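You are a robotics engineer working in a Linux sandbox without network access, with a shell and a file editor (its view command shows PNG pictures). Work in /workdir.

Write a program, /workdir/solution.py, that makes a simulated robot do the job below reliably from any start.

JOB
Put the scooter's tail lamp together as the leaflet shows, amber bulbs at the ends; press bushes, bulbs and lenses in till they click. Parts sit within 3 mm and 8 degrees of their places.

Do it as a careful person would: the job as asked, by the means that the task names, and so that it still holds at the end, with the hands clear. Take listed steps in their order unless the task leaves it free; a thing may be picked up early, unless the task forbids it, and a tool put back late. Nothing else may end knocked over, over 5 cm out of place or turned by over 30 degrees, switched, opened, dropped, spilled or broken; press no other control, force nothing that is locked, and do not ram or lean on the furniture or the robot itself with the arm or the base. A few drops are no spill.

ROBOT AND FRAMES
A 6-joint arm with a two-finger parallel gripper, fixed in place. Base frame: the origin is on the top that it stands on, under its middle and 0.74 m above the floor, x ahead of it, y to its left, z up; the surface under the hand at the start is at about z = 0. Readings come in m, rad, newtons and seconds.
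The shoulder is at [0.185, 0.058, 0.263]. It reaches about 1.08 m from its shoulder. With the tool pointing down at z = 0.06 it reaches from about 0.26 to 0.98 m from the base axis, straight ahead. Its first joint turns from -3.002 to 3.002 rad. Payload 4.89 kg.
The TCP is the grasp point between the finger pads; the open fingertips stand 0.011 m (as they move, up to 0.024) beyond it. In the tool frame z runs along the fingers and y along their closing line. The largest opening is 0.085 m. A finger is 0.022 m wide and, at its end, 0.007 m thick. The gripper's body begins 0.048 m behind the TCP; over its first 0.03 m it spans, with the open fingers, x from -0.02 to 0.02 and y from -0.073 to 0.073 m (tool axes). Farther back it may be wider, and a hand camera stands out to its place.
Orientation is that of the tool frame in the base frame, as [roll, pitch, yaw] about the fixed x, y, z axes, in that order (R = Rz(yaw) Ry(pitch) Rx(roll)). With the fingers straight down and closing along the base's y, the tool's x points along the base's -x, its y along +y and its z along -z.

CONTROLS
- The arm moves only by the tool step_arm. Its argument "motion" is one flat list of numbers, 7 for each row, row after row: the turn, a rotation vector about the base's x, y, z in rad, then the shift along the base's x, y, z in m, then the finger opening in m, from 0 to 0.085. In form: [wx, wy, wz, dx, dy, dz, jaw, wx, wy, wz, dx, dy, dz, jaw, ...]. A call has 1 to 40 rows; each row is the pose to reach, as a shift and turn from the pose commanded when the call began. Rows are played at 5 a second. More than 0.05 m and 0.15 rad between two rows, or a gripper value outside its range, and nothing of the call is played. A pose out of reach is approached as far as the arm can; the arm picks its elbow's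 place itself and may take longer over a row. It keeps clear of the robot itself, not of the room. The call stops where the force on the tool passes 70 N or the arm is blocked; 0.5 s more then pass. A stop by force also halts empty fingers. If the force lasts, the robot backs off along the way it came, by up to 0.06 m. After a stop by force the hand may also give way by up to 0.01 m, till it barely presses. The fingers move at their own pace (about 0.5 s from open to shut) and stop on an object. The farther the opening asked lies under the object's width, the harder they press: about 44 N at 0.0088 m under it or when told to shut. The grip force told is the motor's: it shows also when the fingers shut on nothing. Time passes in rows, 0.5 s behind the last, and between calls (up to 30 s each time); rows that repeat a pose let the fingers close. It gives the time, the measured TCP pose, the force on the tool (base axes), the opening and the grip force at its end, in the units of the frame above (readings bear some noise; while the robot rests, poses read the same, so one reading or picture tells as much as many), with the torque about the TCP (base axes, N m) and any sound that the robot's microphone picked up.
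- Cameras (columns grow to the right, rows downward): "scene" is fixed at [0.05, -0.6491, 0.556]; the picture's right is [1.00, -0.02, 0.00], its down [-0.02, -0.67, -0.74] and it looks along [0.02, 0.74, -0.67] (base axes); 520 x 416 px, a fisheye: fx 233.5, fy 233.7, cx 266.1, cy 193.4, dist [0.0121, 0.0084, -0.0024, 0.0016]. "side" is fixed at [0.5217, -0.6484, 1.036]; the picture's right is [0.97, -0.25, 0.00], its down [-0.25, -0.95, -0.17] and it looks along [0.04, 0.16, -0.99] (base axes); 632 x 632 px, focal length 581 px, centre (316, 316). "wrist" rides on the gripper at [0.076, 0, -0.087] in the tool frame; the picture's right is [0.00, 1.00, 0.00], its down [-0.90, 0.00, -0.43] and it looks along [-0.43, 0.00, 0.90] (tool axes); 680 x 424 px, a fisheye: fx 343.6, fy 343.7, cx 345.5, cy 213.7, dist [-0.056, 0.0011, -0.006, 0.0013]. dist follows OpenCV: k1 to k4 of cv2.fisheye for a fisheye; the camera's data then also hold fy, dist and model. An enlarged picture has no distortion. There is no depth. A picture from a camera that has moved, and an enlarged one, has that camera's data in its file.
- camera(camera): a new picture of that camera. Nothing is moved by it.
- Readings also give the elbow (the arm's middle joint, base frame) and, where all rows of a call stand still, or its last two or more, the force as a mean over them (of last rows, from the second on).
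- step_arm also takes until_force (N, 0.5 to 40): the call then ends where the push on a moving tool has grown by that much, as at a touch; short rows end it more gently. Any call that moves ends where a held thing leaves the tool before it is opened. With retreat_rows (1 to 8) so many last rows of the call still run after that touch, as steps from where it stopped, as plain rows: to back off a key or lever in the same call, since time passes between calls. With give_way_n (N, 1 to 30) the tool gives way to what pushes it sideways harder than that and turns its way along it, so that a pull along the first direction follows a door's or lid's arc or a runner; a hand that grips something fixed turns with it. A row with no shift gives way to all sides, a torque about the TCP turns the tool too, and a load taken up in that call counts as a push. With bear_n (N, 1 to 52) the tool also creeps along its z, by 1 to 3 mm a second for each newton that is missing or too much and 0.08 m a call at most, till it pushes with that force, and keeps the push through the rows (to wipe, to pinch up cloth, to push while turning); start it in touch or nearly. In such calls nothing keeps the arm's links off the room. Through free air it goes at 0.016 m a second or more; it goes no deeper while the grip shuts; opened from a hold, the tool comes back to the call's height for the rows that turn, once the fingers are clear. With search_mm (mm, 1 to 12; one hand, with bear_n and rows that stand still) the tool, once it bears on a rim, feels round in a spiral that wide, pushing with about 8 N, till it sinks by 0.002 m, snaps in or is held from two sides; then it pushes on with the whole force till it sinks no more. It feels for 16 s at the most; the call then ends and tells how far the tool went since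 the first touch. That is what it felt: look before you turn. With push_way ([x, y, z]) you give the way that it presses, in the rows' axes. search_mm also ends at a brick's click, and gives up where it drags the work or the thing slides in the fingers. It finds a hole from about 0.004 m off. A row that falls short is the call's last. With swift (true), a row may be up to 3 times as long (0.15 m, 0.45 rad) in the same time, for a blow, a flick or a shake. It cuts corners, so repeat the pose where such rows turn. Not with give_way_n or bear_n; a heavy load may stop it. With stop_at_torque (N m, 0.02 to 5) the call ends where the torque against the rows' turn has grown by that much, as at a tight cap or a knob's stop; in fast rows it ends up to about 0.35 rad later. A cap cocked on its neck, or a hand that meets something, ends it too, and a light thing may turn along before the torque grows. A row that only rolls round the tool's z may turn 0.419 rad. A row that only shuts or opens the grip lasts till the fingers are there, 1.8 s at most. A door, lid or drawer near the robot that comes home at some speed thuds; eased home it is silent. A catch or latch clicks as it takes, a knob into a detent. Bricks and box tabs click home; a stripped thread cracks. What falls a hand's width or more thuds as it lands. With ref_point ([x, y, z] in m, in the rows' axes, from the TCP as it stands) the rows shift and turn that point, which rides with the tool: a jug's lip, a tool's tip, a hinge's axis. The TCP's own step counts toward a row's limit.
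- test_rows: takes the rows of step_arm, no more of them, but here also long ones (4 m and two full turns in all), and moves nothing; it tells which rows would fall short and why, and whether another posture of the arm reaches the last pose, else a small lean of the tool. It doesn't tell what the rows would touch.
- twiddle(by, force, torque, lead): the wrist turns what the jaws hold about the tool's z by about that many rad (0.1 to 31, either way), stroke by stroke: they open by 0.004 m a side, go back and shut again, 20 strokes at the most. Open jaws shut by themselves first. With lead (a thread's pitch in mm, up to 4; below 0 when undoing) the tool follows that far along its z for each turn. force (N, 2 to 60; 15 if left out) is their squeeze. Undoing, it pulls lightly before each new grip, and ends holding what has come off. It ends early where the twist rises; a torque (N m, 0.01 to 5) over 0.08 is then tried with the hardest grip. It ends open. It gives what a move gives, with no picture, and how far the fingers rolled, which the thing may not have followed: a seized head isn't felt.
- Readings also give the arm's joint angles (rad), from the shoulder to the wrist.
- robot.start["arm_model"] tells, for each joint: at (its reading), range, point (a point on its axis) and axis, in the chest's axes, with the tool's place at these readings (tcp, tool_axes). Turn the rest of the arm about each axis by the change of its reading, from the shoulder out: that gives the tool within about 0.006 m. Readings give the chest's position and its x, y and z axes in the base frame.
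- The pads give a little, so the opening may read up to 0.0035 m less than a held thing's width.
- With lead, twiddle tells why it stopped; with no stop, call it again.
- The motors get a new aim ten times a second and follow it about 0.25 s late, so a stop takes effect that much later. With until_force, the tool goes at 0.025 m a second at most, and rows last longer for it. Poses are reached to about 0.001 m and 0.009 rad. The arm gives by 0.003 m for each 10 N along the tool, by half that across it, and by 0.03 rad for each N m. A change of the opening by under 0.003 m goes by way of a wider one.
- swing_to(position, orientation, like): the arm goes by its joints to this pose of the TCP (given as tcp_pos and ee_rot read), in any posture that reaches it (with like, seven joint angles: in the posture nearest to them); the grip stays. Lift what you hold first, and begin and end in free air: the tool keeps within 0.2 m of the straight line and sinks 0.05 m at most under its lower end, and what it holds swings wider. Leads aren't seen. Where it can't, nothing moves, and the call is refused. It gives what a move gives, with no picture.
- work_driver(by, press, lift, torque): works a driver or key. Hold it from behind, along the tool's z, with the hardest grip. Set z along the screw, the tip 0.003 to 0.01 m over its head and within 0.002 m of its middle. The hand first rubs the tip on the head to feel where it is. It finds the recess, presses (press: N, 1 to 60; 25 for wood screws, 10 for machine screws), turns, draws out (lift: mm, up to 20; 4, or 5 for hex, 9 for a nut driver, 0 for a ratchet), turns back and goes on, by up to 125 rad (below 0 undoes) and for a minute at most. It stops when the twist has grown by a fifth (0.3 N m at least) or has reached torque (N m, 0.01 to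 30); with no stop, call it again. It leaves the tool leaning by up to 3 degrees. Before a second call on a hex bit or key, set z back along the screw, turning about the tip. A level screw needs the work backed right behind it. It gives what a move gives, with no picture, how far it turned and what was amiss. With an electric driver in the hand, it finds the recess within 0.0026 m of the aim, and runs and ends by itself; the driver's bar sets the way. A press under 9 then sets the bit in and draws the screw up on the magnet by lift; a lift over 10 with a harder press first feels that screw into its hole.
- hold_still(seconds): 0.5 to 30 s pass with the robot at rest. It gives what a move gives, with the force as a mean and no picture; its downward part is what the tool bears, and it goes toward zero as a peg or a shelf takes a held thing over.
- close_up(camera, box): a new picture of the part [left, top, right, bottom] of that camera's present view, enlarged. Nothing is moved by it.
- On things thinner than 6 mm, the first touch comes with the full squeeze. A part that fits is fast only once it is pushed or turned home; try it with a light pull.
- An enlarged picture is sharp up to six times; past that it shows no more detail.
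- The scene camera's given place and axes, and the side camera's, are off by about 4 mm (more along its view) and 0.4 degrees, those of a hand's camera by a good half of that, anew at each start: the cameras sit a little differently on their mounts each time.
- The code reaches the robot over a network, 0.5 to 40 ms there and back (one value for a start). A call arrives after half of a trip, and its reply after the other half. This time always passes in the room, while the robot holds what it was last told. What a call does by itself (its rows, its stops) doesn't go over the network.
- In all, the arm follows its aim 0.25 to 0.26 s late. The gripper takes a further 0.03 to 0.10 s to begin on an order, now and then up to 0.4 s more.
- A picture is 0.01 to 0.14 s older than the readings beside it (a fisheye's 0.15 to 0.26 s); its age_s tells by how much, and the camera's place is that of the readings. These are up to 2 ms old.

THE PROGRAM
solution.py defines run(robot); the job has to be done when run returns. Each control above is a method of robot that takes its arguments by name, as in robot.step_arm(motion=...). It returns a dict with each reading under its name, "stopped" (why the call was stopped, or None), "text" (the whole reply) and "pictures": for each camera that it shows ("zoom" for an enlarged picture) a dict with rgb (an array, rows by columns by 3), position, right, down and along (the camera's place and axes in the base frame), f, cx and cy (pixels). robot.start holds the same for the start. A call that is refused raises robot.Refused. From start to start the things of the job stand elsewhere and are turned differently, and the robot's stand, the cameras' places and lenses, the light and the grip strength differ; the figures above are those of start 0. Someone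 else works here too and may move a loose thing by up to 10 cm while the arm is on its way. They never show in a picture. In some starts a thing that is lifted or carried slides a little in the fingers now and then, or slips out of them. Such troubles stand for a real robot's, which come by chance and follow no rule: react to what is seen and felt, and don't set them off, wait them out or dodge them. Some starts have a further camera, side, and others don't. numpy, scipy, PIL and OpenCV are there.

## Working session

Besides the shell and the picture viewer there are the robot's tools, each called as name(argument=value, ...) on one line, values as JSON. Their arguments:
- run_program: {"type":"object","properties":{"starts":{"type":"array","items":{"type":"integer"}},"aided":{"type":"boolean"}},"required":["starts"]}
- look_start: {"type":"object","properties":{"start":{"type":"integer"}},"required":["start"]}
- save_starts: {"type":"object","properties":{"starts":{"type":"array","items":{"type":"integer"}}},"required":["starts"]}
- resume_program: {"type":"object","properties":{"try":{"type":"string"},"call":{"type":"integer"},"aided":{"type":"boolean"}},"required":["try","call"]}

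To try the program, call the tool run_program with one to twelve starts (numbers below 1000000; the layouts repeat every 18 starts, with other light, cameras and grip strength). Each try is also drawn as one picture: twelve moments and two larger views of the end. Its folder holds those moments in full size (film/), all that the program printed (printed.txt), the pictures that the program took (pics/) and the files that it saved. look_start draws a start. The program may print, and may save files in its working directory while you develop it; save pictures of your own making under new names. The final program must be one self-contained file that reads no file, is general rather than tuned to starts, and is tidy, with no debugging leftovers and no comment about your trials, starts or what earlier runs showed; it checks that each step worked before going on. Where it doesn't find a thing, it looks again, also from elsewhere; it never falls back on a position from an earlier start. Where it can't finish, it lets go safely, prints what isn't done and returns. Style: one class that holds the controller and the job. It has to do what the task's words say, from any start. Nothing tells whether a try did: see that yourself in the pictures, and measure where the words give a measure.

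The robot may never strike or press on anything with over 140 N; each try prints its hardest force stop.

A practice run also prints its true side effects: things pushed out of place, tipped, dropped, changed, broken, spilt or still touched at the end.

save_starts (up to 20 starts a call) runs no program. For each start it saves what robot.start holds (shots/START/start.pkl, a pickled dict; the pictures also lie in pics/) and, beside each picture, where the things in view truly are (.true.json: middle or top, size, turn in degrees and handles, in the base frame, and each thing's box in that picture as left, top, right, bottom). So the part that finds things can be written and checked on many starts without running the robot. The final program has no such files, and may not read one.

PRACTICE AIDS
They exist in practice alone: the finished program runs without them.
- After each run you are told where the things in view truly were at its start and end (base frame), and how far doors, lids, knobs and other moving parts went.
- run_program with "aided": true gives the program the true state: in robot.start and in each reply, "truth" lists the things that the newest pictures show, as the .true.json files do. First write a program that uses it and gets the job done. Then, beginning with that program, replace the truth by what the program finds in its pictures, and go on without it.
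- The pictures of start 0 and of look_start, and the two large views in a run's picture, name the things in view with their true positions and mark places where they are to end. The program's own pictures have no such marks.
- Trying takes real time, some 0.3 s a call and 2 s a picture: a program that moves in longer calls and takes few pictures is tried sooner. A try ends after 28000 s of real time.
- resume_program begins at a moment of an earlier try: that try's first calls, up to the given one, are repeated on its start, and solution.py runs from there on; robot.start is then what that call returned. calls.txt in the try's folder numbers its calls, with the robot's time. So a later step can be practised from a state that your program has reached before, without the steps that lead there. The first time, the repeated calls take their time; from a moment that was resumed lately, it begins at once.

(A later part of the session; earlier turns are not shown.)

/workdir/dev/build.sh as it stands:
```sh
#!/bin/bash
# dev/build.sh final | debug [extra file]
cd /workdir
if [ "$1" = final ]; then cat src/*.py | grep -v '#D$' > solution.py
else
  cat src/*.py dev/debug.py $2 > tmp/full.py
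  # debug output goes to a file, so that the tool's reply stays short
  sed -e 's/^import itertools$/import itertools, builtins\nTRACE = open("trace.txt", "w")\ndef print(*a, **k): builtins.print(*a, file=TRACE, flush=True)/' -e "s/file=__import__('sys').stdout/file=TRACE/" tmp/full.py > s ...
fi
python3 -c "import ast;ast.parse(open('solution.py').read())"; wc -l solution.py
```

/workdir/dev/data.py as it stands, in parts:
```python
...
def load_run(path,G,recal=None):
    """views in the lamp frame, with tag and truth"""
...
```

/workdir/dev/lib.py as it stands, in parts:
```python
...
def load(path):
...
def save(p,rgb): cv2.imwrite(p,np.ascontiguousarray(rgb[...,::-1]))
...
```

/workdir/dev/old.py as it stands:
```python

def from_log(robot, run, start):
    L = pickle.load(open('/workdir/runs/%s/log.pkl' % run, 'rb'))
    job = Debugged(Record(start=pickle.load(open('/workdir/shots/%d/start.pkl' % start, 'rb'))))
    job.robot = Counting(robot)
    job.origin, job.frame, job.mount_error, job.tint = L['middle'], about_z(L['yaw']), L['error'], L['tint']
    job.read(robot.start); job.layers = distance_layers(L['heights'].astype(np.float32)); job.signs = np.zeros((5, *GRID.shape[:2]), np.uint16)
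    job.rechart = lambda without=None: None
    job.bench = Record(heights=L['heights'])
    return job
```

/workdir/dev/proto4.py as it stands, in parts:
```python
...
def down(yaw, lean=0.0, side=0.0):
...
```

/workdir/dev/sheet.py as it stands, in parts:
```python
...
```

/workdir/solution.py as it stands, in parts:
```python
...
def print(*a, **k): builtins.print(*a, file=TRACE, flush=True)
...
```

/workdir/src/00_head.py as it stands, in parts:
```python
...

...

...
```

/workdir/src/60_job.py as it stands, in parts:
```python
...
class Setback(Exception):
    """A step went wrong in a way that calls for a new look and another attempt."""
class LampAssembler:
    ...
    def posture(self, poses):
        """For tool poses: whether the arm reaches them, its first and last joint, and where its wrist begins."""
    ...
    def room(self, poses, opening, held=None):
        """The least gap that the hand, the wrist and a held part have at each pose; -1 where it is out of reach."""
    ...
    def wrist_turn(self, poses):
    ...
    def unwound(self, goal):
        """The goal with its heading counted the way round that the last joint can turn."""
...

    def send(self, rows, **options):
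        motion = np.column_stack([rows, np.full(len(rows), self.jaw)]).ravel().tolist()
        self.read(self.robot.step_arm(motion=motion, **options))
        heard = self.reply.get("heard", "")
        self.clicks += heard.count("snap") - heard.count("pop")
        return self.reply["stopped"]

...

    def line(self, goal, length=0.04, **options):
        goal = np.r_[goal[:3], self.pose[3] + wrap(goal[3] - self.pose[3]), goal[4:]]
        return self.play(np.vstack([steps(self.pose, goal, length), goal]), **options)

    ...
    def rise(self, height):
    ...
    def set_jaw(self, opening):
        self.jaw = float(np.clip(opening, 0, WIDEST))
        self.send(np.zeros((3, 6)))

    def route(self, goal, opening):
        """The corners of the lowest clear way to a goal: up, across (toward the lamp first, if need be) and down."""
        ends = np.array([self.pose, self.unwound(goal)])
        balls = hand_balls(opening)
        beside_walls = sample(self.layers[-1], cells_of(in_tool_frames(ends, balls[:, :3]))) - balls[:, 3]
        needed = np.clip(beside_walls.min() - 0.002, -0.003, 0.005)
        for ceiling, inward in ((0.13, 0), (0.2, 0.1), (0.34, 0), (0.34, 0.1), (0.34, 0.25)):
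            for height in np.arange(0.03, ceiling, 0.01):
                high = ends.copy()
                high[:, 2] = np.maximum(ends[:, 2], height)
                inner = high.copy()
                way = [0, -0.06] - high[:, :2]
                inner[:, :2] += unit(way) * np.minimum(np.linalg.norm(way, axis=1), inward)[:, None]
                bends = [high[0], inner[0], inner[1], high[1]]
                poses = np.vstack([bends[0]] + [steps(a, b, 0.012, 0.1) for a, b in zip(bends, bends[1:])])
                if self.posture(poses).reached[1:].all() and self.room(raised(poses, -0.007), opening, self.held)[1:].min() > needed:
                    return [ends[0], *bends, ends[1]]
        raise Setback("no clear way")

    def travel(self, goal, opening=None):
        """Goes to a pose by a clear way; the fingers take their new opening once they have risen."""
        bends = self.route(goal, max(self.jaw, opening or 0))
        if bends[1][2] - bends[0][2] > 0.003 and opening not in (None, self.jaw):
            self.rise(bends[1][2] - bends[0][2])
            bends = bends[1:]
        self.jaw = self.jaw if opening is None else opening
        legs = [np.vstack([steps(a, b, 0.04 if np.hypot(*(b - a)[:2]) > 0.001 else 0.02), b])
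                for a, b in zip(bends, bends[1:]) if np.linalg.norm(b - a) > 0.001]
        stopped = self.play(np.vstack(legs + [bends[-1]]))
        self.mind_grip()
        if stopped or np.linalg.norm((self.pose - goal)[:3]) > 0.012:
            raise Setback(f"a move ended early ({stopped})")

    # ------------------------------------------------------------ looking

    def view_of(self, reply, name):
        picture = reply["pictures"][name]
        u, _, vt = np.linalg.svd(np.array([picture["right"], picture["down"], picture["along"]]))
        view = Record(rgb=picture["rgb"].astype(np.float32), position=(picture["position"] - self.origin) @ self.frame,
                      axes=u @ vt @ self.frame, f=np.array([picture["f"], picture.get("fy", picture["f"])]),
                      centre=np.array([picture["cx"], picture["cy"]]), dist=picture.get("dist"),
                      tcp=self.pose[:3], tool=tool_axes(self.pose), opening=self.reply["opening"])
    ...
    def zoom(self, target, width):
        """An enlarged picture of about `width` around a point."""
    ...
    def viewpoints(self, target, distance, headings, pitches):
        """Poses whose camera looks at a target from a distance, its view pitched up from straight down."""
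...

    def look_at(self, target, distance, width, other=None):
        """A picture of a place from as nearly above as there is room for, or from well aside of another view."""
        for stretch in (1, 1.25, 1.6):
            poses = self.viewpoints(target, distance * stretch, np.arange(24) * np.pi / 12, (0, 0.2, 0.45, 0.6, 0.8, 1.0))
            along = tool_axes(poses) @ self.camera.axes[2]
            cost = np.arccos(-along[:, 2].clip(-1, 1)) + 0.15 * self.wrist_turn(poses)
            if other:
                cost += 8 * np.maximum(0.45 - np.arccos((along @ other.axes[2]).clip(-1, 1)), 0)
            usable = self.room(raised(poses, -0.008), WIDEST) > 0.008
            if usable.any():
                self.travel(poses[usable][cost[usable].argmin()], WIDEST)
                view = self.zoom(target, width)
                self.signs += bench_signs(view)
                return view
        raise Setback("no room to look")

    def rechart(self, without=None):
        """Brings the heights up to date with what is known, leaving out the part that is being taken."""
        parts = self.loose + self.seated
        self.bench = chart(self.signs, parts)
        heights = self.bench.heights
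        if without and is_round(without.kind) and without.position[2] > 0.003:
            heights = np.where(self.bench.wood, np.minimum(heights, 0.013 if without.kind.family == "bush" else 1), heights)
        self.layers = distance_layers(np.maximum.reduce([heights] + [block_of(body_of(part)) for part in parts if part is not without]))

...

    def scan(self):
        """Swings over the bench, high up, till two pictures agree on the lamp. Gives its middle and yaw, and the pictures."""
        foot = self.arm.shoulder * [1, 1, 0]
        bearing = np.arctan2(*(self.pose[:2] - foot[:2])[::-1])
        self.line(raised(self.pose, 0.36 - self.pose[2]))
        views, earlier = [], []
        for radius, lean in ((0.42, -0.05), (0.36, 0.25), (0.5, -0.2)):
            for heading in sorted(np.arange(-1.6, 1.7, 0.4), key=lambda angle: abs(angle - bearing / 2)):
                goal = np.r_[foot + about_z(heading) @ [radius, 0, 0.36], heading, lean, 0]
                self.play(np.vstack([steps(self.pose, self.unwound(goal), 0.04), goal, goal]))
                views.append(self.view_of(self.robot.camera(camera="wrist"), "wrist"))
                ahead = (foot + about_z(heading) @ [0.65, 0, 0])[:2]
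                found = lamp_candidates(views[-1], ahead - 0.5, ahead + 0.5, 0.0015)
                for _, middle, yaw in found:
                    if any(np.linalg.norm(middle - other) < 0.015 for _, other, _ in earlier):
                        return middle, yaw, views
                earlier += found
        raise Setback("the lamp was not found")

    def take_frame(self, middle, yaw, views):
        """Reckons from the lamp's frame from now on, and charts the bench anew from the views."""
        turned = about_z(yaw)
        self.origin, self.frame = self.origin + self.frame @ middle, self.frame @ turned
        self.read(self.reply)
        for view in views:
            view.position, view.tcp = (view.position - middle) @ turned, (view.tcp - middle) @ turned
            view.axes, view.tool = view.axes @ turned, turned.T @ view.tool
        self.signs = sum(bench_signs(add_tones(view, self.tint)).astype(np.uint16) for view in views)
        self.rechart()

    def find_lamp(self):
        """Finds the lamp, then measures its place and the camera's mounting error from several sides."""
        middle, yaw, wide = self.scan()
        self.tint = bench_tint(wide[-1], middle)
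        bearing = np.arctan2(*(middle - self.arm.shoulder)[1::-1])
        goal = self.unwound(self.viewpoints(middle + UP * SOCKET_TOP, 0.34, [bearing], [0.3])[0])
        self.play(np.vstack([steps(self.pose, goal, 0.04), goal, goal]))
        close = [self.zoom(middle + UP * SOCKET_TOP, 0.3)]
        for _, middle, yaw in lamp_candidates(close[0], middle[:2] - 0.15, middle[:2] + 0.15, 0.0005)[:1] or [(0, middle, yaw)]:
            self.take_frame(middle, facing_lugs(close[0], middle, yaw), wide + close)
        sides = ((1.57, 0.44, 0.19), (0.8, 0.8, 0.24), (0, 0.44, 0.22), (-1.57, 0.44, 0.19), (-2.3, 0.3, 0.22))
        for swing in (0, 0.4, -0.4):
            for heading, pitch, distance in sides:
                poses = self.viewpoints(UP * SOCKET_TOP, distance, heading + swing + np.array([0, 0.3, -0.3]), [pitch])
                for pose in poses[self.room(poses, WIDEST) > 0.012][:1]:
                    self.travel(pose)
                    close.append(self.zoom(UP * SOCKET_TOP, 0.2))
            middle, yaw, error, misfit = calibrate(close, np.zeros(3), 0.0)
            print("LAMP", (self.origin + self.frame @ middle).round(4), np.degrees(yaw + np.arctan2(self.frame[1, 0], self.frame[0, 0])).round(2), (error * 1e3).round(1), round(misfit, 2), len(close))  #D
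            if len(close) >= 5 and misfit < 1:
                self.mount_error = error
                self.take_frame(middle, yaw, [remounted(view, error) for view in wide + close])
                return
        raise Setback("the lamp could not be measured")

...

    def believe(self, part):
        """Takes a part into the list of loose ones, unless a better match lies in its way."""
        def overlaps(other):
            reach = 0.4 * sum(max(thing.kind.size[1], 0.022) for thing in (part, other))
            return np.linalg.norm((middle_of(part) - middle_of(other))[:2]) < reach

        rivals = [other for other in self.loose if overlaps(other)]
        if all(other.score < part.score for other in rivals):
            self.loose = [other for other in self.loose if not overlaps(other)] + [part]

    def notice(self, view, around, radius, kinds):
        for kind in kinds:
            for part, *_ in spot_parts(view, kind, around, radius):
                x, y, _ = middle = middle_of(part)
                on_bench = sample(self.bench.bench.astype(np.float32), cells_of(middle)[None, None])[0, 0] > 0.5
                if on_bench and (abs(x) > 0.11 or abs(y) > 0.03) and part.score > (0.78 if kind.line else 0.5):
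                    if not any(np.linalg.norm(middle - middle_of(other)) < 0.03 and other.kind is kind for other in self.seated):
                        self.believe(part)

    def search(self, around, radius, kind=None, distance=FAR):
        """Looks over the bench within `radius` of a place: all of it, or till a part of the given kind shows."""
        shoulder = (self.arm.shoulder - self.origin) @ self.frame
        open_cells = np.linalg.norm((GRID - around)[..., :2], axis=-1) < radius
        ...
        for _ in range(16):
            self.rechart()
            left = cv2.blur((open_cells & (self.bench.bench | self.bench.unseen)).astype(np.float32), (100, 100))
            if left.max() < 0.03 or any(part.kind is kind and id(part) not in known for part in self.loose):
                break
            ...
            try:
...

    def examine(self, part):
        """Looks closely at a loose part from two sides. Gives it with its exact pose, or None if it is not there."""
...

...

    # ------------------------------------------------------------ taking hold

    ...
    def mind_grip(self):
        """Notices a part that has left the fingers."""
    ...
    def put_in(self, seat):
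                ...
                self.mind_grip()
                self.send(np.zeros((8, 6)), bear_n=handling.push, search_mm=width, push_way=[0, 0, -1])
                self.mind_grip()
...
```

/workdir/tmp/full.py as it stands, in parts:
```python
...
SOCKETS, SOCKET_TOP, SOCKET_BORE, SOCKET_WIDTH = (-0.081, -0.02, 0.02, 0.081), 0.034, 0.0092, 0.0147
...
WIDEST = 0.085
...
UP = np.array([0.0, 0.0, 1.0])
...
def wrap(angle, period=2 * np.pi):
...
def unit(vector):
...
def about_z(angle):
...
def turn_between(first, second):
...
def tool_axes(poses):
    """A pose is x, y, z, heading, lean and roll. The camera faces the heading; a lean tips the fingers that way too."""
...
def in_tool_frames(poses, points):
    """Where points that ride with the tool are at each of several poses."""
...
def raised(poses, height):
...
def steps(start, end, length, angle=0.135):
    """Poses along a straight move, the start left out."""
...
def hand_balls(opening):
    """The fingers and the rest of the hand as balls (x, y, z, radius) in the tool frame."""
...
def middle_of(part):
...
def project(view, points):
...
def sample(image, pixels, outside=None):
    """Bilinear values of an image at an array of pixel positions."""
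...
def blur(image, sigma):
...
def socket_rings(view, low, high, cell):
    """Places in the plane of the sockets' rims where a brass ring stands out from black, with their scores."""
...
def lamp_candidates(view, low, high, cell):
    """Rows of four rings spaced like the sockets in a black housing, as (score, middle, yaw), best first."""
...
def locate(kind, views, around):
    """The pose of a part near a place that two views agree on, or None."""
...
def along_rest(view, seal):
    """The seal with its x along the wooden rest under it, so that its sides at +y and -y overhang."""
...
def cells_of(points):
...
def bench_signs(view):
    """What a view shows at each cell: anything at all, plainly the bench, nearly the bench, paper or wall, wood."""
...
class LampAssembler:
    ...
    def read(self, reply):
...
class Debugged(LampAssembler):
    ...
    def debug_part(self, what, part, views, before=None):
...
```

```bash
cd /workdir; cat $(ls -d runs/* | tail -1)/trace.txt | cut -c1-220
```

```text
[0.0592, 0.0625, 0.055] [-0.1 -0.5 14.2] 0.0592 12.2 closed 0 [0.009, 0.012]
[0.0592, 0.0625, 0.055] [ 0.1 -0.3 13.7] 0.0591 11.0 closed 1 [0.009, 0.013]
[0.0592, 0.0625, 0.055] [ 0.7 -1.  13.5] 0.0591 11.6 closed 0 [0.009, 0.012]
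[0.0592, 0.0625, 0.055] [ 0.1  1.8 14.3] 0.0592 13.9 closed 0 [0.009, 0.012]
[0.057, 0.063, 0.055] [-0.3 -0.7 14.2] 0.0591 12.3 closed 1 [0.009, 0.013]
[0.057, 0.063, 0.055] [-1.3  1.4 14.1] 0.059 11.2 closed 2 [0.009, 0.014]
[0.057, 0.063, 0.055] [ 0.1 -1.6 14. ] 0.0592 12.2 closed 2 [0.009, 0.013]
[0.057, 0.063, 0.055] [-0.4  1.2 13.9] 0.0593 11.6 closed 3 [0.009, 0.014]
down -3.3419167414339146e-05
{'name': 'square grey seal', 'centre': [0.417, -0.15, 0.002], 'size': [0.059, 0.059, 0.003], 'yaw': -43.0, 'tilt': 0, 'foot_top_z': [0.0, 0.003], 'p': array([-0.21921178, -0.00940335,  0.00200978])}
flat 0.0004 [0.0592, 0.0625, 0.057] tip z -0.1 0.059 7.1 [-0.7, 0.1, -0.3] lifted 0 [0.012, 0.016] tip 12.6 0.059
flat 0.0004 [0.0592, 0.0625, 0.055] tip z 0.3 0.0592 12.2 [0.1, 0.4, 0.0] lifted 0 [0.011, 0.014] tip 11.0 0.0592
flat -0.0005 [0.0592, 0.0625, 0.057] tip z 0.4 0.0594 7.4 [0.1, 0.1, -0.3] lifted 0 [0.014, 0.017] tip 13.9 0.0594
flat -0.0005 [0.0592, 0.0625, 0.055] tip z -0.2 0.0591 11.8 [0.1, -0.1, 3.2] lifted 0 [0.012, 0.015] tip 11.9 0.0591
flat -0.0005 [0.05] tip z -0.0 0.0591 24.3 [-0.2, 0.1, 3.7] lifted 0 [0.011, 0.015] tip 11.8 0.0591
flat 0.001 [0.0592, 0.0625, 0.057] tip z 2.4 0.0576 0.1 [-0.1, -1.3, 1.9] lifted 0 [0.0, 0.003] tip 12.1 0.0576
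CPU 2 s, 148 moves, 23 pictures
```

```bash
cd /workdir; for s in 12 5; do grep -B4 -A5 'slipped' runs/016_start$s/trace.txt | cut -c1-140; echo; done; grep -B12 -A14 'out of reach' runs/016_start5/trace.txt | cut -c1-140
cat > dev/x2.py <<'E'
exec(open('/workdir/dev/old.py').read())
def make(robot): return from_log(robot, '016_start12', 12)
def go(job):
    print(job.reply['text'][:900]); print(job.pose)
    for d in ([0,0,0,0,0,.04],[0,0,0,.04,0,0],[0,0,0,0,-.04,0],[0,0,.14,0,0,0],[0,0,-.14,0,0,0]):
        print(d, job.robot.test_rows(motion=d+[.085])['text'][:300])
E
dev/build.sh debug dev/x2.py
```

```text
   examined [43, 44] [-289.  -174.8   12.2] z [ 0.01 -0.    1.  ] [0.97 0.96]  err [ 0.1 -0.6  0.2] tilt 0
  grasp [-0.288 -0.173  0.041  5.991  0.    -0.1  ] 0.06 0.0058
   pregrasp [45] [-289.  -174.6   12.2] z [ 0.01 -0.    1.  ] [0.97] moved [0.  0.2 0. ] err [ 0.1 -0.4  0.2] tilt 0
  grip [ 0.4 -0.4  1.4] 0.0425 3.0 held [ 0.6  1.3 30. ]
long reflector: it slipped out of the fingers; trying again
   examined [47, 48] [-289.9 -177.9   12.1] z [ 0. -0.  1.] [0.97 0.97]  err [-0.1 -0.2  0.1] tilt 0
  grasp [-0.29  -0.178  0.041  5.99   0.     0.   ] 0.06 0.0191
   pregrasp [49] [-289.8 -178.    12.1] z [ 0. -0.  1.] [0.99] moved [ 0.1 -0.1  0. ] err [-0.  -0.2  0.1] tilt 0
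  grip [-0.2 -0.  -0.1] 0.0471 13.7 held [-0.3  0.1 28.6]
   inhand 50 | 0.89 [ 0.  -0.1 -0. ] [-0. -0.  0.] | 0.94 [ 0.2 -0.2 -0.3] [-0.   0.1  0.2] err [-0.2  0.4 -0.4] tilt 0

  grip [-0.8  0.3  0.5] 0.047 14.4 held [ 4.5  0.6 28.2]
   inhand 53 | 0.89 [-0.9 -0.  -0. ] [-0.  0.  0.] | 0.91 [-1.  -0.1  0.1] [-0.  -0.   0.1] err [-0.2  0.3 -0.1] tilt 0
  set down at [-0.144 -0.17   0.038  5.236  0.505 -0.   ]
     [277 s]  stopped in row 6: the held thing left the tool; the commande 0.0423
square reflector: it slipped out of the fingers; trying again
   examined [55, 56] [-162.6 -264.    12.2] z [ 0.   -0.01  1.  ] [0.96 0.8 ]  err [-0.8 -0.8 -0.3] tilt 0
  grasp [-0.164 -0.258  0.04   4.992  0.35   0.   ] 0.06 0.0156
   pregrasp [57] [-162.5 -264.2   12.2] z [ 0.   -0.01  1.  ] [0.96] moved [ 0.1 -0.2  0. ] err [-0.7 -1.  -0.3] tilt 0
  grip [-0.5 -0.1  0.3] 0.0473 14.4 held [ 3.7  0.7 28.4]
   inhand 58 | 0.74 [-0.2 -0.1 -0. ] [-0. -0.  0.] | 0.84 [-0.3 -0.2 -0.2] [-0.  -0.5  0.1] err [ 0.7 -0.3 -0.2] tilt 0

   examined [29, 30] [-238.3  158.9    9. ] z [-0. -0.  1.] [0.99 0.98]  err [-0.1 -0.2 -0.5] tilt 0
  grasp [-0.238  0.159  0.034  2.094  0.     0.   ] 0.03 0.0097
   pregrasp [31] [-238.3  159.7    9. ] z [-0. -0.  1.] [0.98] moved [-0.1  0.9  0. ] err [-0.2  0.7 -0.5] tilt 0
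  grip [-0.2 -0.5 -0.6] 0.0171 17.7 held [-0.4 -0.2 24.6]
   inhand 32 | 0.92 [-0.3  0.   0. ] [-0. -0. -0.] | 0.99 [-0.7  0.   0.4] [ 0.  -3.2 -0. ] err [-0.   0.3 -0.9] tilt 1
     [148 s] snap stopped in row 8: it sank and bears again, or is held from t 0.0171
  search 2 from [ 0.3 -0.4 11.4] to [ 0.6  0.5 -0.2] 1 [0.1, -1.1, 0.9] 0.0171 stopped in row 8: it sank and 
== blue bush 0.062 151.2
   examined [33, 34] [137.    4.7   9.1] z [ 1.   -0.02 -0.01] [0.78 0.76]  err [-0.1 -0.2 -0.4] tilt 90
  grasp [ 0.139  0.005  0.03  -0.016  0.     0.   ] 0.03 0.0036
   pregrasp [35] [136.8   4.7   9.1] z [ 1.   -0.02 -0.01] [0.84] moved [-0.1  0.   0. ] err [-0.2 -0.2 -0.4] tilt 90
  grip [ 0.7  0.1 -0. ] 0.0171 17.4 held [ 2.7 -0.  21.1]
blue bush: its seat is out of reach; trying again
   inhand 36 | 0.64 [-0.5 -0.1  0. ] [0. 0. 0.] | 0.88 [-1.7 -0.4  1.6] [-0.   4.7  0. ] err [-0.3 -0.3 -0.8] tilt 90
  set down at [-0.271 -0.019  0.032  0.     0.093 -0.   ]
  touched [ 0.6  0.2 -1.4] [-0.2, 0.2, 0.6]
   examined [37, 38] [-270.8  -19.3    9. ] z [ 1.  0. -0.] [0.79 0.85]  err [-0.5 -1.  -0.4] tilt 90
  grasp [-0.254 -0.019  0.027  0.005 -0.7    0.   ] 0.03 0.0013
   pregrasp [39] [-270.9  -19.2    9. ] z [ 1.  0. -0.] [0.83] moved [-0.1  0.2 -0. ] err [-0.6 -0.8 -0.4] tilt 90
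  grip [-0.6 -0.1 -0.5] 0.0169 18.8 held [ 0.9 -0.  23.7]
   inhand 40 | 0.65 [-0.5 -0.1 -0. ] [ 0. -0. -0.] | 0.78 [-1.1 -0.3  1.2] [ 0.  -2.4 -0. ] err [-0.5 -0.3  0.1] tilt 90
  set down at [-0.288 -0.023  0.025  5.236  0.871  0.   ]
  touched [0.4 0.3 0. ] [0.1, 0.6, 0.4]
   examined [41, 42] [-279.   -38.4    9. ] z [-0.  0.  1.] [0.95 0.9 ]  err [-0.2 -0.2 -0.4] tilt 0
  grasp [-0.279 -0.038  0.034  4.712  0.     0.   ] 0.03 0.0097
   pregrasp [43] [-279.   -38.7    9. ] z [-0.  0.  1.] [0.99] moved [ 0.  -0.3  0. ] err [-0.1 -0.5 -0.4] tilt 0
  grip [ 0.3 -0.  -0.3] 0.0171 17.8 held [-0.1 -0.3 24.8]
1395 solution.py
```

resume_program(try="016_start12", call=368, aided=false)

```text
start 12: the program ran to its end; ended at 540 s after 5 calls; force stops 0; side effects: none; picture: runs/019_start12/film.png
truly, at the start (base frame, m): square reflector middle [0.357, -0.252, 0.012], turned -164.0 degrees; square grey seal middle [0.46, -0.058, 0.011], turned -43.0 degrees; long reflector middle [0.251, -0.217, 0.012], turned 118.0 degrees; long grey seal middle [0.654, -0.189, 0.011], turned -49.0 degrees; square reflector middle [0.424, -0.462, 0.012], turned -179.0 degrees; square grey seal middle [0.542, -0.113, 0.011], turned -68.0 degrees; amber lens middle [0.733, -0.458, 0.014], turned 101.0 degrees; amber flasher bulb middle [0.49, -0.351, 0.023], turned -45.0 degrees; red lens middle [0.889, -0.416, 0.014], turned 33.0 degrees; clear stop bulb middle [0.506, -0.444, 0.017], turned 13.0 degrees; clear stop bulb middle [0.385, -0.349, 0.017], turned 163.0 degrees; amber lens middle [0.648, -0.515, 0.014], turned -84.0 degrees; amber flasher bulb middle [0.525, -0.387, 0.023], turned -45.0 degrees; blue mounting bush middle [0.475, -0.277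, 0.009], turned -179.0 degrees; blue mounting bush middle [0.71, -0.295, 0.009], turned -15.0 degrees; bulb holder block middle [0.508, -0.369, 0.009], turned -45.0 degrees
truly, at the end (base frame, m): square reflector middle [0.636, -0.355, 0.032], turned -135.0 degrees; square grey seal middle [0.638, -0.353, 0.039], turned -45.0 degrees; long reflector middle [0.578, -0.298, 0.032], turned 135.0 degrees; long grey seal middle [0.654, -0.189, 0.011], turned -49.0 degrees; square reflector middle [0.521, -0.241, 0.032], turned 135.0 degrees; square grey seal middle [0.521, -0.242, 0.036], turned -45.0 degrees; amber lens middle [0.733, -0.458, 0.014], turned 101.0 degrees; amber flasher bulb middle [0.521, -0.241, 0.04], turned -32.0 degrees; red lens middle [0.889, -0.416, 0.014], turned 33.0 degrees; clear stop bulb middle [0.564, -0.284, 0.04], turned 28.0 degrees; clear stop bulb middle [0.593, -0.313, 0.04], turned 178.0 degrees; amber lens middle [0.648, -0.515, 0.014], turned -84.0 degrees; amber flasher bulb middle [0.636, -0.356, 0.04], turned -15.0 degrees; blue mounting bush middle [0.568, -0.221, 0.024], turned -179.0 degrees; blue mounting bush middle [0.655, -0.309, 0.024], turned -15.0 degrees; tall brass nut middle [0.31, 0.112, 0.006], turned -25.0 degrees
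```

```bash
cd /workdir; cat $(ls -d runs/* | tail -1)/trace.txt | cut -c1-900; sed -n 364,372p runs/016_start12/calls.txt
```

```text
clock: 539.6
tcp_pos: [0.296, 0.1237, 0.1476]
ee_rot: [3.14, -0.445, -0.81]
wrist_force: [0.1, 1.1, 0.0]
wrist_torque: [0.02, 0.04, 0.0]
opening: 0.0852
grip_force: 0.0
joint angles: [0.335, -0.201, 0.0, 2.784, 2.777, 1.974, -2.035]
elbow: [-0.0219, -0.0197, 0.6769]
out of reach, approached as far as the arm can: row 1 (row 1: the arm would meet the robot's body; short by 0.037 m and 0.07 rad)
joints allow a turn about the tool's z of: [5.061, -0.873]
chest position: [-0.0001, 0.0, 0.2631]
chest axes: [[1.0, 0.0, 0.0], [0.0, 1.0, 0.0], [0.0, 0.0, 1.0]]
[-0.49840636  0.09831423  0.14760978  3.11791374 -0.445       0.00159265]
[0, 0, 0, 0, 0, 0.04] every row is in reach
[0, 0, 0, 0.04, 0, 0] every row is in reach
[0, 0, 0, 0, -0.04, 0] would fall short: row 1 (row 1: the arm would meet the robot's body; short by 0.04 m and 0.0 rad; no clear posture reaches the last pose from here; it does with the tool turned by [0.157, -0.175, 0.105] rad about the base axes)
[0, 0, 0.14, 0, 0, 0] would fall short: row 1 (row 1: the arm would meet the robot's body; short by 0.0 m and 0.14 rad; no clear posture reaches the last pose from here; it does with the tool turned by [0.192, -0.14, 0.105] rad about the base axes)
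[0, 0, -0.14, 0, 0, 0] every row is in reach
CPU 1 s, 0 moves, 1 pictures
364 535.7 s step_arm
365 535.7 s close_up
366 538.1 s step_arm
367 538.9 s step_arm
368 539.6 s step_arm
369 540.3 s step_arm
370 541.0 s step_arm
371 541.8 s step_arm
372 542.5 s step_arm
```

```bash
cd /workdir; python3 dev/sheet.py 009 0 42 9 130; ls runs/009_start3/
```

```text
42
calls.txt
film
film.png
pics
printed.txt
solution.py
```

View /workdir/tmp/a.png

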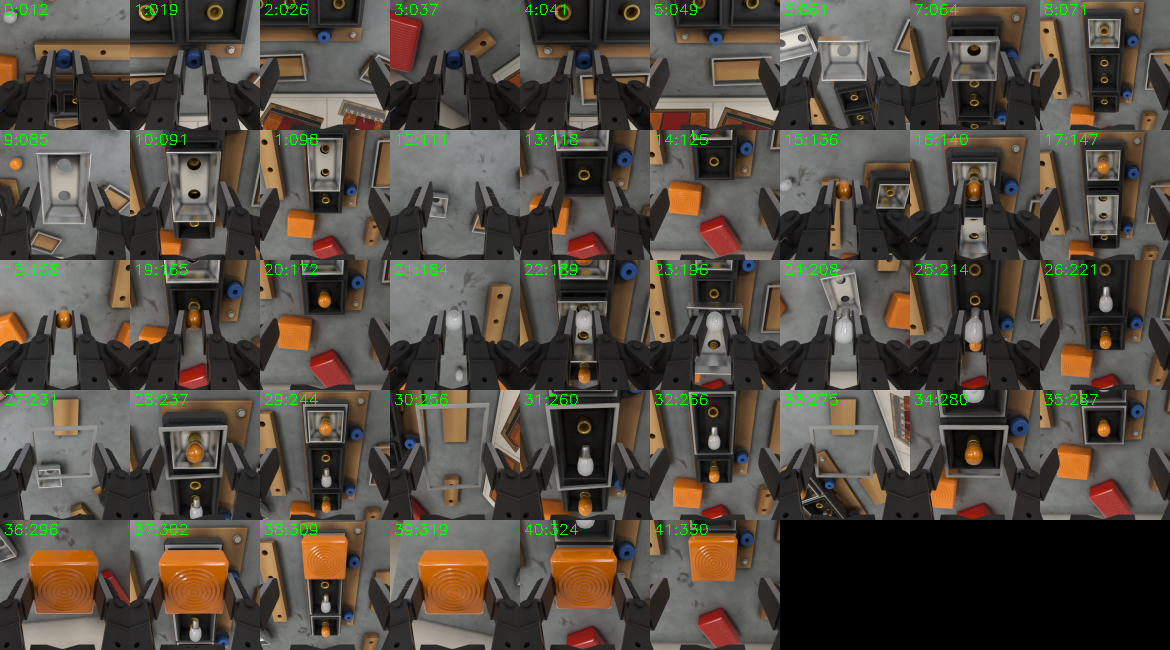

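```bash
cd /workdir; cat > dev/t8.py <<'E'
import sys; sys.path.insert(0,'dev')
from t3 import *
V,L=load_run('runs/016_start17',G)
for v in V[1:6]:
    c=lamp_candidates(v,np.array([.2,-.8]),np.array([1.2,.2]),.0015)
    r,s=socket_rings(v,np.array([.65,-.45]),np.array([.87,-.22]),.0015)
    print(v.tcp,[(round(a,2),b,round(y,2)) for a,b,y in c],[(p[:2].round(3).tolist(),round(float(q),2)) for p,q in zip(r[:6],s)])
u=project(V[2],np.array([.755,-.333,.03])).astype(int)
save('tmp/a.png',cv2.resize(V[2].rgb[max(u[1]-60,0):u[1]+60,u[0]-100:u[0]+100].astype(np.uint8),None,fx=3,fy=3))
import json; print(json.load(open(glob.glob('runs/016_start12/pics/332_zoom.json')[0])), cv2.imread('runs/016_start12/pics/332_zoom.png').shape)
E
python3 dev/t8.py | cut -c1-330
```

```text
[ 0.35 -0.3   0.36] [] [([0.709, -0.427], 0.16), ([0.859, -0.449], 0.14), ([0.697, -0.271], 0.12), ([0.753, -0.271], 0.09), ([0.651, -0.365], 0.08), ([0.784, -0.424], 0.07)]
[ 0.45 -0.16  0.36] [(np.float32(0.13), array([ 0.76, -0.33,  0.  ]), np.float64(-0.78)), (np.float32(0.06), array([ 0.69, -0.32,  0.  ]), np.float64(-0.8)), (np.float32(0.06), array([ 0.73, -0.37,  0.  ]), np.float64(2.36))] [([0.741, -0.317], 0.16), ([0.697, -0.274], 0.15), ([0.769, -0.346], 0.14), ([0.708, -0.427], 0.14), ([0
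[ 0.21 -0.39  0.36] [] [([0.855, -0.449], 0.14), ([0.708, -0.427], 0.13), ([0.706, -0.272], 0.12), ([0.768, -0.344], 0.11), ([0.75, -0.316], 0.11), ([0.78, -0.344], 0.1)]
[ 0.48 -0.    0.36] [] [([0.697, -0.274], 0.14), ([0.741, -0.319], 0.14), ([0.708, -0.428], 0.12), ([0.777, -0.352], 0.11), ([0.82, -0.395], 0.1), ([0.82, -0.448], 0.08)]
[ 0.08 -0.39  0.36] [] [([0.844, -0.449], 0.13), ([0.703, -0.427], 0.11), ([0.762, -0.344], 0.09), ([0.702, -0.274], 0.09), ([0.738, -0.316], 0.08), ([0.81, -0.388], 0.07)]
{'position': [0.4047, -0.0066, 0.1318], 'right': [0.6874, 0.7262, -0.001], 'down': [0.6556, -0.6201, 0.4309], 'along': [0.3123, -0.2968, -0.9025], 'f': 814.4, 'cx': 333.5, 'cy': 220.4, 'age_s': 0.221} (680, 680, 3)
```

View /workdir/tmp/a.png

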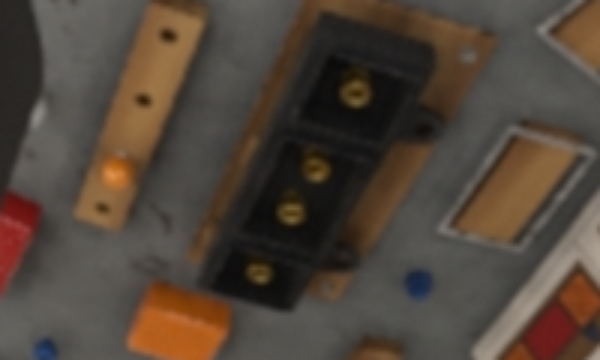

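```bash
cd /workdir; python3 - <<'E'
p='src/60_job.py'; s=open(p).read()
def between(a,b,new):
    global s
    i=s.index(a); j=s.index(b,i); s=s[:i]+new+s[j:]
def swap(a,b):
    global s
    assert a in s, a
    s=s.replace(a,b)

between('    def send(self, rows','    def line(self, goal','''    def motion_to(self, poses):
        axes = tool_axes(self.pose)
        rows = [np.r_[self.frame @ turn_between(axes, tool_axes(pose)), self.frame @ (pose - self.pose)[:3], self.jaw] for pose in poses]
        return np.ravel(rows).tolist()

    def play(self, poses, **options):
        """Moves through poses and counts the clicks that are heard. Gives the reason if the move was stopped."""
        for first in range(0, len(poses), 20):
            if first and np.linalg.norm((poses[first - 1] - self.pose)[:3]) > 0.008:
                return "the arm fell short"
            self.read(self.robot.step_arm(motion=self.motion_to(poses[first:first + 20]), **options))
            self.debug_move(options)  #D
            heard = self.reply.get("heard", "")
            self.clicks += heard.count("snap") - heard.count("pop")
            if self.reply["stopped"]:
                return self.reply["stopped"]
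        return None

    def stay(self, rows, **options):
        return self.play([self.pose] * rows, **options)

''')
swap('self.send(np.zeros((3, 6)))','self.stay(3)')
swap('self.send(np.zeros((8, 6)), bear_n','self.stay(8, bear_n')
between('    def route(self, goal','    # ------------------------------------------------------------ looking','''    def route(self, goal, opening):
        """The bends of the lowest clear way to a goal: up, across (toward the lamp first, if need be) and down."""
        ends = np.array([self.pose, self.unwound(goal)])
        balls = hand_balls(opening)
        beside_walls = sample(self.layers[-1], cells_of(in_tool_frames(ends, balls[:, :3]))) - balls[:, 3]
        needed = np.clip(beside_walls.min() - 0.002, -0.003, 0.005)
        for ceiling, inward in ((0.13, 0), (0.2, 0.1), (0.34, 0), (0.34, 0.1), (0.34, 0.25)):
            for height in np.arange(0.03, ceiling, 0.01):
                high = ends.copy()
                high[:, 2] = np.maximum(ends[:, 2], height)
                inner = high.copy()
                way = [0, -0.06] - high[:, :2]
                inner[:, :2] += unit(way) * np.minimum(np.linalg.norm(way, axis=1), inward)[:, None]
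                bends = [ends[0], high[0], inner[0], inner[1], high[1], ends[1]]
                poses = steps_through(bends[1:-1], 0.012, 0.1)
                if self.posture(poses).reached.all() and self.room(raised(poses, -0.007), opening, self.held).min() > needed:
                    if "fall short" not in self.robot.test_rows(motion=self.motion_to(steps_through(bends, 0.1, 0.3)[-40:]))["text"]:
                        return bends
                    print("   falls short", goal.round(2), ceiling, inward)  #D
                    break
        return None

    def first_way(self, goals, opening):
        """Of goals in order of preference, the number of the first that a way leads to, and that way."""
        left = np.arange(len(goals))
        for _ in range(6):
            if len(left):
                bends = self.route(goals[left[0]], opening)
                if bends:
                    return left[0], bends
                left = left[np.linalg.norm(wrap(goals[left] - goals[left[0]]) * [8, 8, 8, 1, 2, 2], axis=1) > 0.35]
        raise Setback("there is no clear way")

    def travel(self, goals, opening=None):
        """Goes to the first of some poses that a way leads to; the fingers take a new opening once they have risen."""
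        goals = np.reshape(goals, (-1, 6))
        number, bends = self.first_way(goals, max(self.jaw, opening or 0))
        if bends[1][2] - bends[0][2] > 0.003 and opening not in (None, self.jaw):
            self.rise(bends[1][2] - bends[0][2])
            bends = bends[1:]
        self.jaw = self.jaw if opening is None else opening
        legs = [np.vstack([steps(a, b, 0.04 if np.hypot(*(b - a)[:2]) > 0.001 else 0.02), b])
                for a, b in zip(bends, bends[1:]) if np.linalg.norm(b - a) > 0.001]
        stopped = self.play(np.vstack(legs + [bends[-1]]))
        self.mind_grip()
        if stopped or np.linalg.norm((self.pose - bends[-1])[:3]) > 0.012:
            raise Setback("a move ended early")
        return goals[number]

''')
between('    def look_at(self','    def rechart(','''    def look_at(self, target, distance, width, other=None):
        """A picture of a place from as nearly above as there is room for, or from well aside of another view."""
        poses = np.concatenate([self.viewpoints(target, distance * stretch, np.arange(24) * np.pi / 12, (0, 0.2, 0.45, 0.6, 0.8, 1.0))
                                for stretch in (1, 1.25, 1.6)])
        along = tool_axes(poses) @ self.camera.axes[2]
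        cost = np.arccos(-along[:, 2].clip(-1, 1)) + 0.15 * self.wrist_turn(poses) + 2 * (np.arange(len(poses)) // (len(poses) // 3))
        if other:
            cost += 8 * np.maximum(0.45 - np.arccos((along @ other.axes[2]).clip(-1, 1)), 0)
        self.travel(ranked(poses, cost, self.room(raised(poses, -0.008), WIDEST) > 0.008), WIDEST)
        view = self.zoom(target, width)
        self.signs += bench_signs(view)
        return view

    def look_twice(self, target, width):
        first = self.look_at(target, self.NEAR, width)
        return [first, self.look_at(target, self.NEAR, width, first)]

''')
between('    def scan(self','    def take_frame(','''    def scan(self):
        """Swings over the bench, high up, till two pictures agree on the lamp. Gives its middle and yaw, and the wide pictures."""
        foot = self.arm.shoulder * [1, 1, 0]
        headings = np.arange(-1.05, 1.1, 0.35) * (1 if self.pose[1] < foot[1] else -1)
        self.line(raised(self.pose, 0.36 - self.pose[2]))
        views, earlier = [], []
        for distance in (0.72, 0.52, 0.9):
            for heading in headings:
                goal = np.r_[foot + about_z(heading) @ [0.42, 0, 0.36], heading, distance - 0.62, 0]
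                self.play(np.vstack([steps(self.pose, self.unwound(goal), 0.04), goal, goal]))
                views.append(self.view_of(self.robot.camera(camera="wrist"), "wrist"))
                ahead = foot + about_z(heading) @ [distance, 0, 0]
                found = lamp_candidates(self.zoom(ahead, 0.65), ahead[:2] - 0.45, ahead[:2] + 0.45, 0.001)[:3]
                for _, middle, yaw in found:
                    if any(np.linalg.norm(middle - other) < 0.015 for _, other, _ in earlier):
                        return middle, yaw, views
                earlier += found
            headings = headings[::-1]
        raise Setback("the lamp was not found")

''')
swap('''                for pose in poses[self.room(poses, WIDEST) > 0.012][:1]:
                    self.travel(pose)
                    close.append(self.zoom(UP * SOCKET_TOP, 0.2))
''','''                with suppress(Setback):
                    self.travel(poses[self.room(poses, WIDEST) > 0.012])
                    close.append(self.zoom(UP * SOCKET_TOP, 0.2))
''')
swap('''                if on_bench and (abs(x) > 0.11 or abs(y) > 0.03) and part.score > (0.78 if kind.line else 0.5):
                    if not any(np.linalg.norm(middle - middle_of(other)) < 0.03 and other.kind is kind for other in self.seated):
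                        self.believe(part)
''','''                if on_bench and (abs(x) > 0.11 or abs(y) > 0.03) and part.score > (0.78 if kind.line else 0.5) and not self.is_seated(part):
                    self.believe(part)
''')
swap('''    def believe(self, part):''','''    def is_seated(self, part):
        return any(np.linalg.norm((middle_of(part) - middle_of(other))[:2]) < 0.012 for other in self.seated if other.kind is part.kind)

    def believe(self, part):''')
swap('''            left = cv2.blur((open_cells & (self.bench.bench | self.bench.unseen)).astype(np.float32), (100, 100))
''','''            open_cells &= self.bench.in_front
            left = cv2.blur((open_cells & (self.bench.bench | self.bench.unseen)).astype(np.float32), (100, 100))
''')
between('    def examine(self','    # ------------------------------------------------------------ taking hold','''    def examine(self, kind, around, radius):
        """Looks closely at a place from two sides. Gives the loose part of a kind that lies there, or None."""
        views = self.look_twice(around, kind.size[0] + 2 * radius + 0.03)
        part = locate(kind, views, around, radius, self.is_seated)
        self.debug_part("examined", part, views)  #D
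        if part:
            part = along_rest(views[0], part) if kind.family == "seal" else part
            part.score += 1
            self.believe(part)
        return part

    def find(self, kind):
        """A loose part of a kind with its exact pose. Looks around where one was last seen, then everywhere."""
        def promise(part):
            return min(part.score, 0.8) + 0.3 * part.axes[2, 2] - np.linalg.norm(middle_of(part) - self.pose[:3])

        def ways_to_look(place):
            on_lamp = [lambda: self.examine(kind, np.r_[place[0], 0, SOCKET_TOP], 0.06)]
            return on_lamp * bool((abs(place[:2]) < [0.15, 0.09]).all()) + [lambda: self.search(place, 0.15, kind)]

        looks = ways_to_look(self.last_seen) if self.last_seen is not None else []
        looks += [lambda: self.search(np.zeros(3), 0.45, kind)] + [ways_to_look(np.array([x, 0, 0]))[0] for x in (-0.08, 0, 0.08)]
        looks += [lambda: self.search(np.zeros(3), 0.6, kind, 0.26)]
        for _ in range(16):
            self.rechart()
            guess = max((part for part in self.loose if part.kind is kind), key=promise, default=None)
            if guess and guess.position[2] > 0.015 and guess.score > 1:
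                return guess
            if guess:
                self.loose.remove(guess)
                part = self.examine(kind, middle_of(guess), 0.025)
                if part:
                    return part
                looks = ways_to_look(middle_of(guess))[-1:] + looks
            elif looks:
                looks.pop(0)()
        raise Setback("it was not found")

''')
open(p,'w').write(s)
E
grep -n "self.loose" src/60_job.py | cut -c1-150
```

```text
14:        self.loose, self.seated, self.last_seen = [], [], None
209:        parts = self.loose + self.seated
288:        rivals = [other for other in self.loose if overlaps(other)]
290:            self.loose = [other for other in self.loose if not overlaps(other)] + [part]
305:        known = [id(part) for part in self.loose]
310:            if left.max() < 0.03 or any(part.kind is kind and id(part) not in known for part in self.loose):
350:            guess = max((part for part in self.loose if part.kind is kind), key=promise, default=None)
354:                self.loose.remove(guess)
444:        self.loose = [other for other in self.loose if other is not part]
652:            print("FOUND", [(part.kind.name, round(part.score, 2)) for part in self.loose if part.score < 0.8], len(self.loose))  #D
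```

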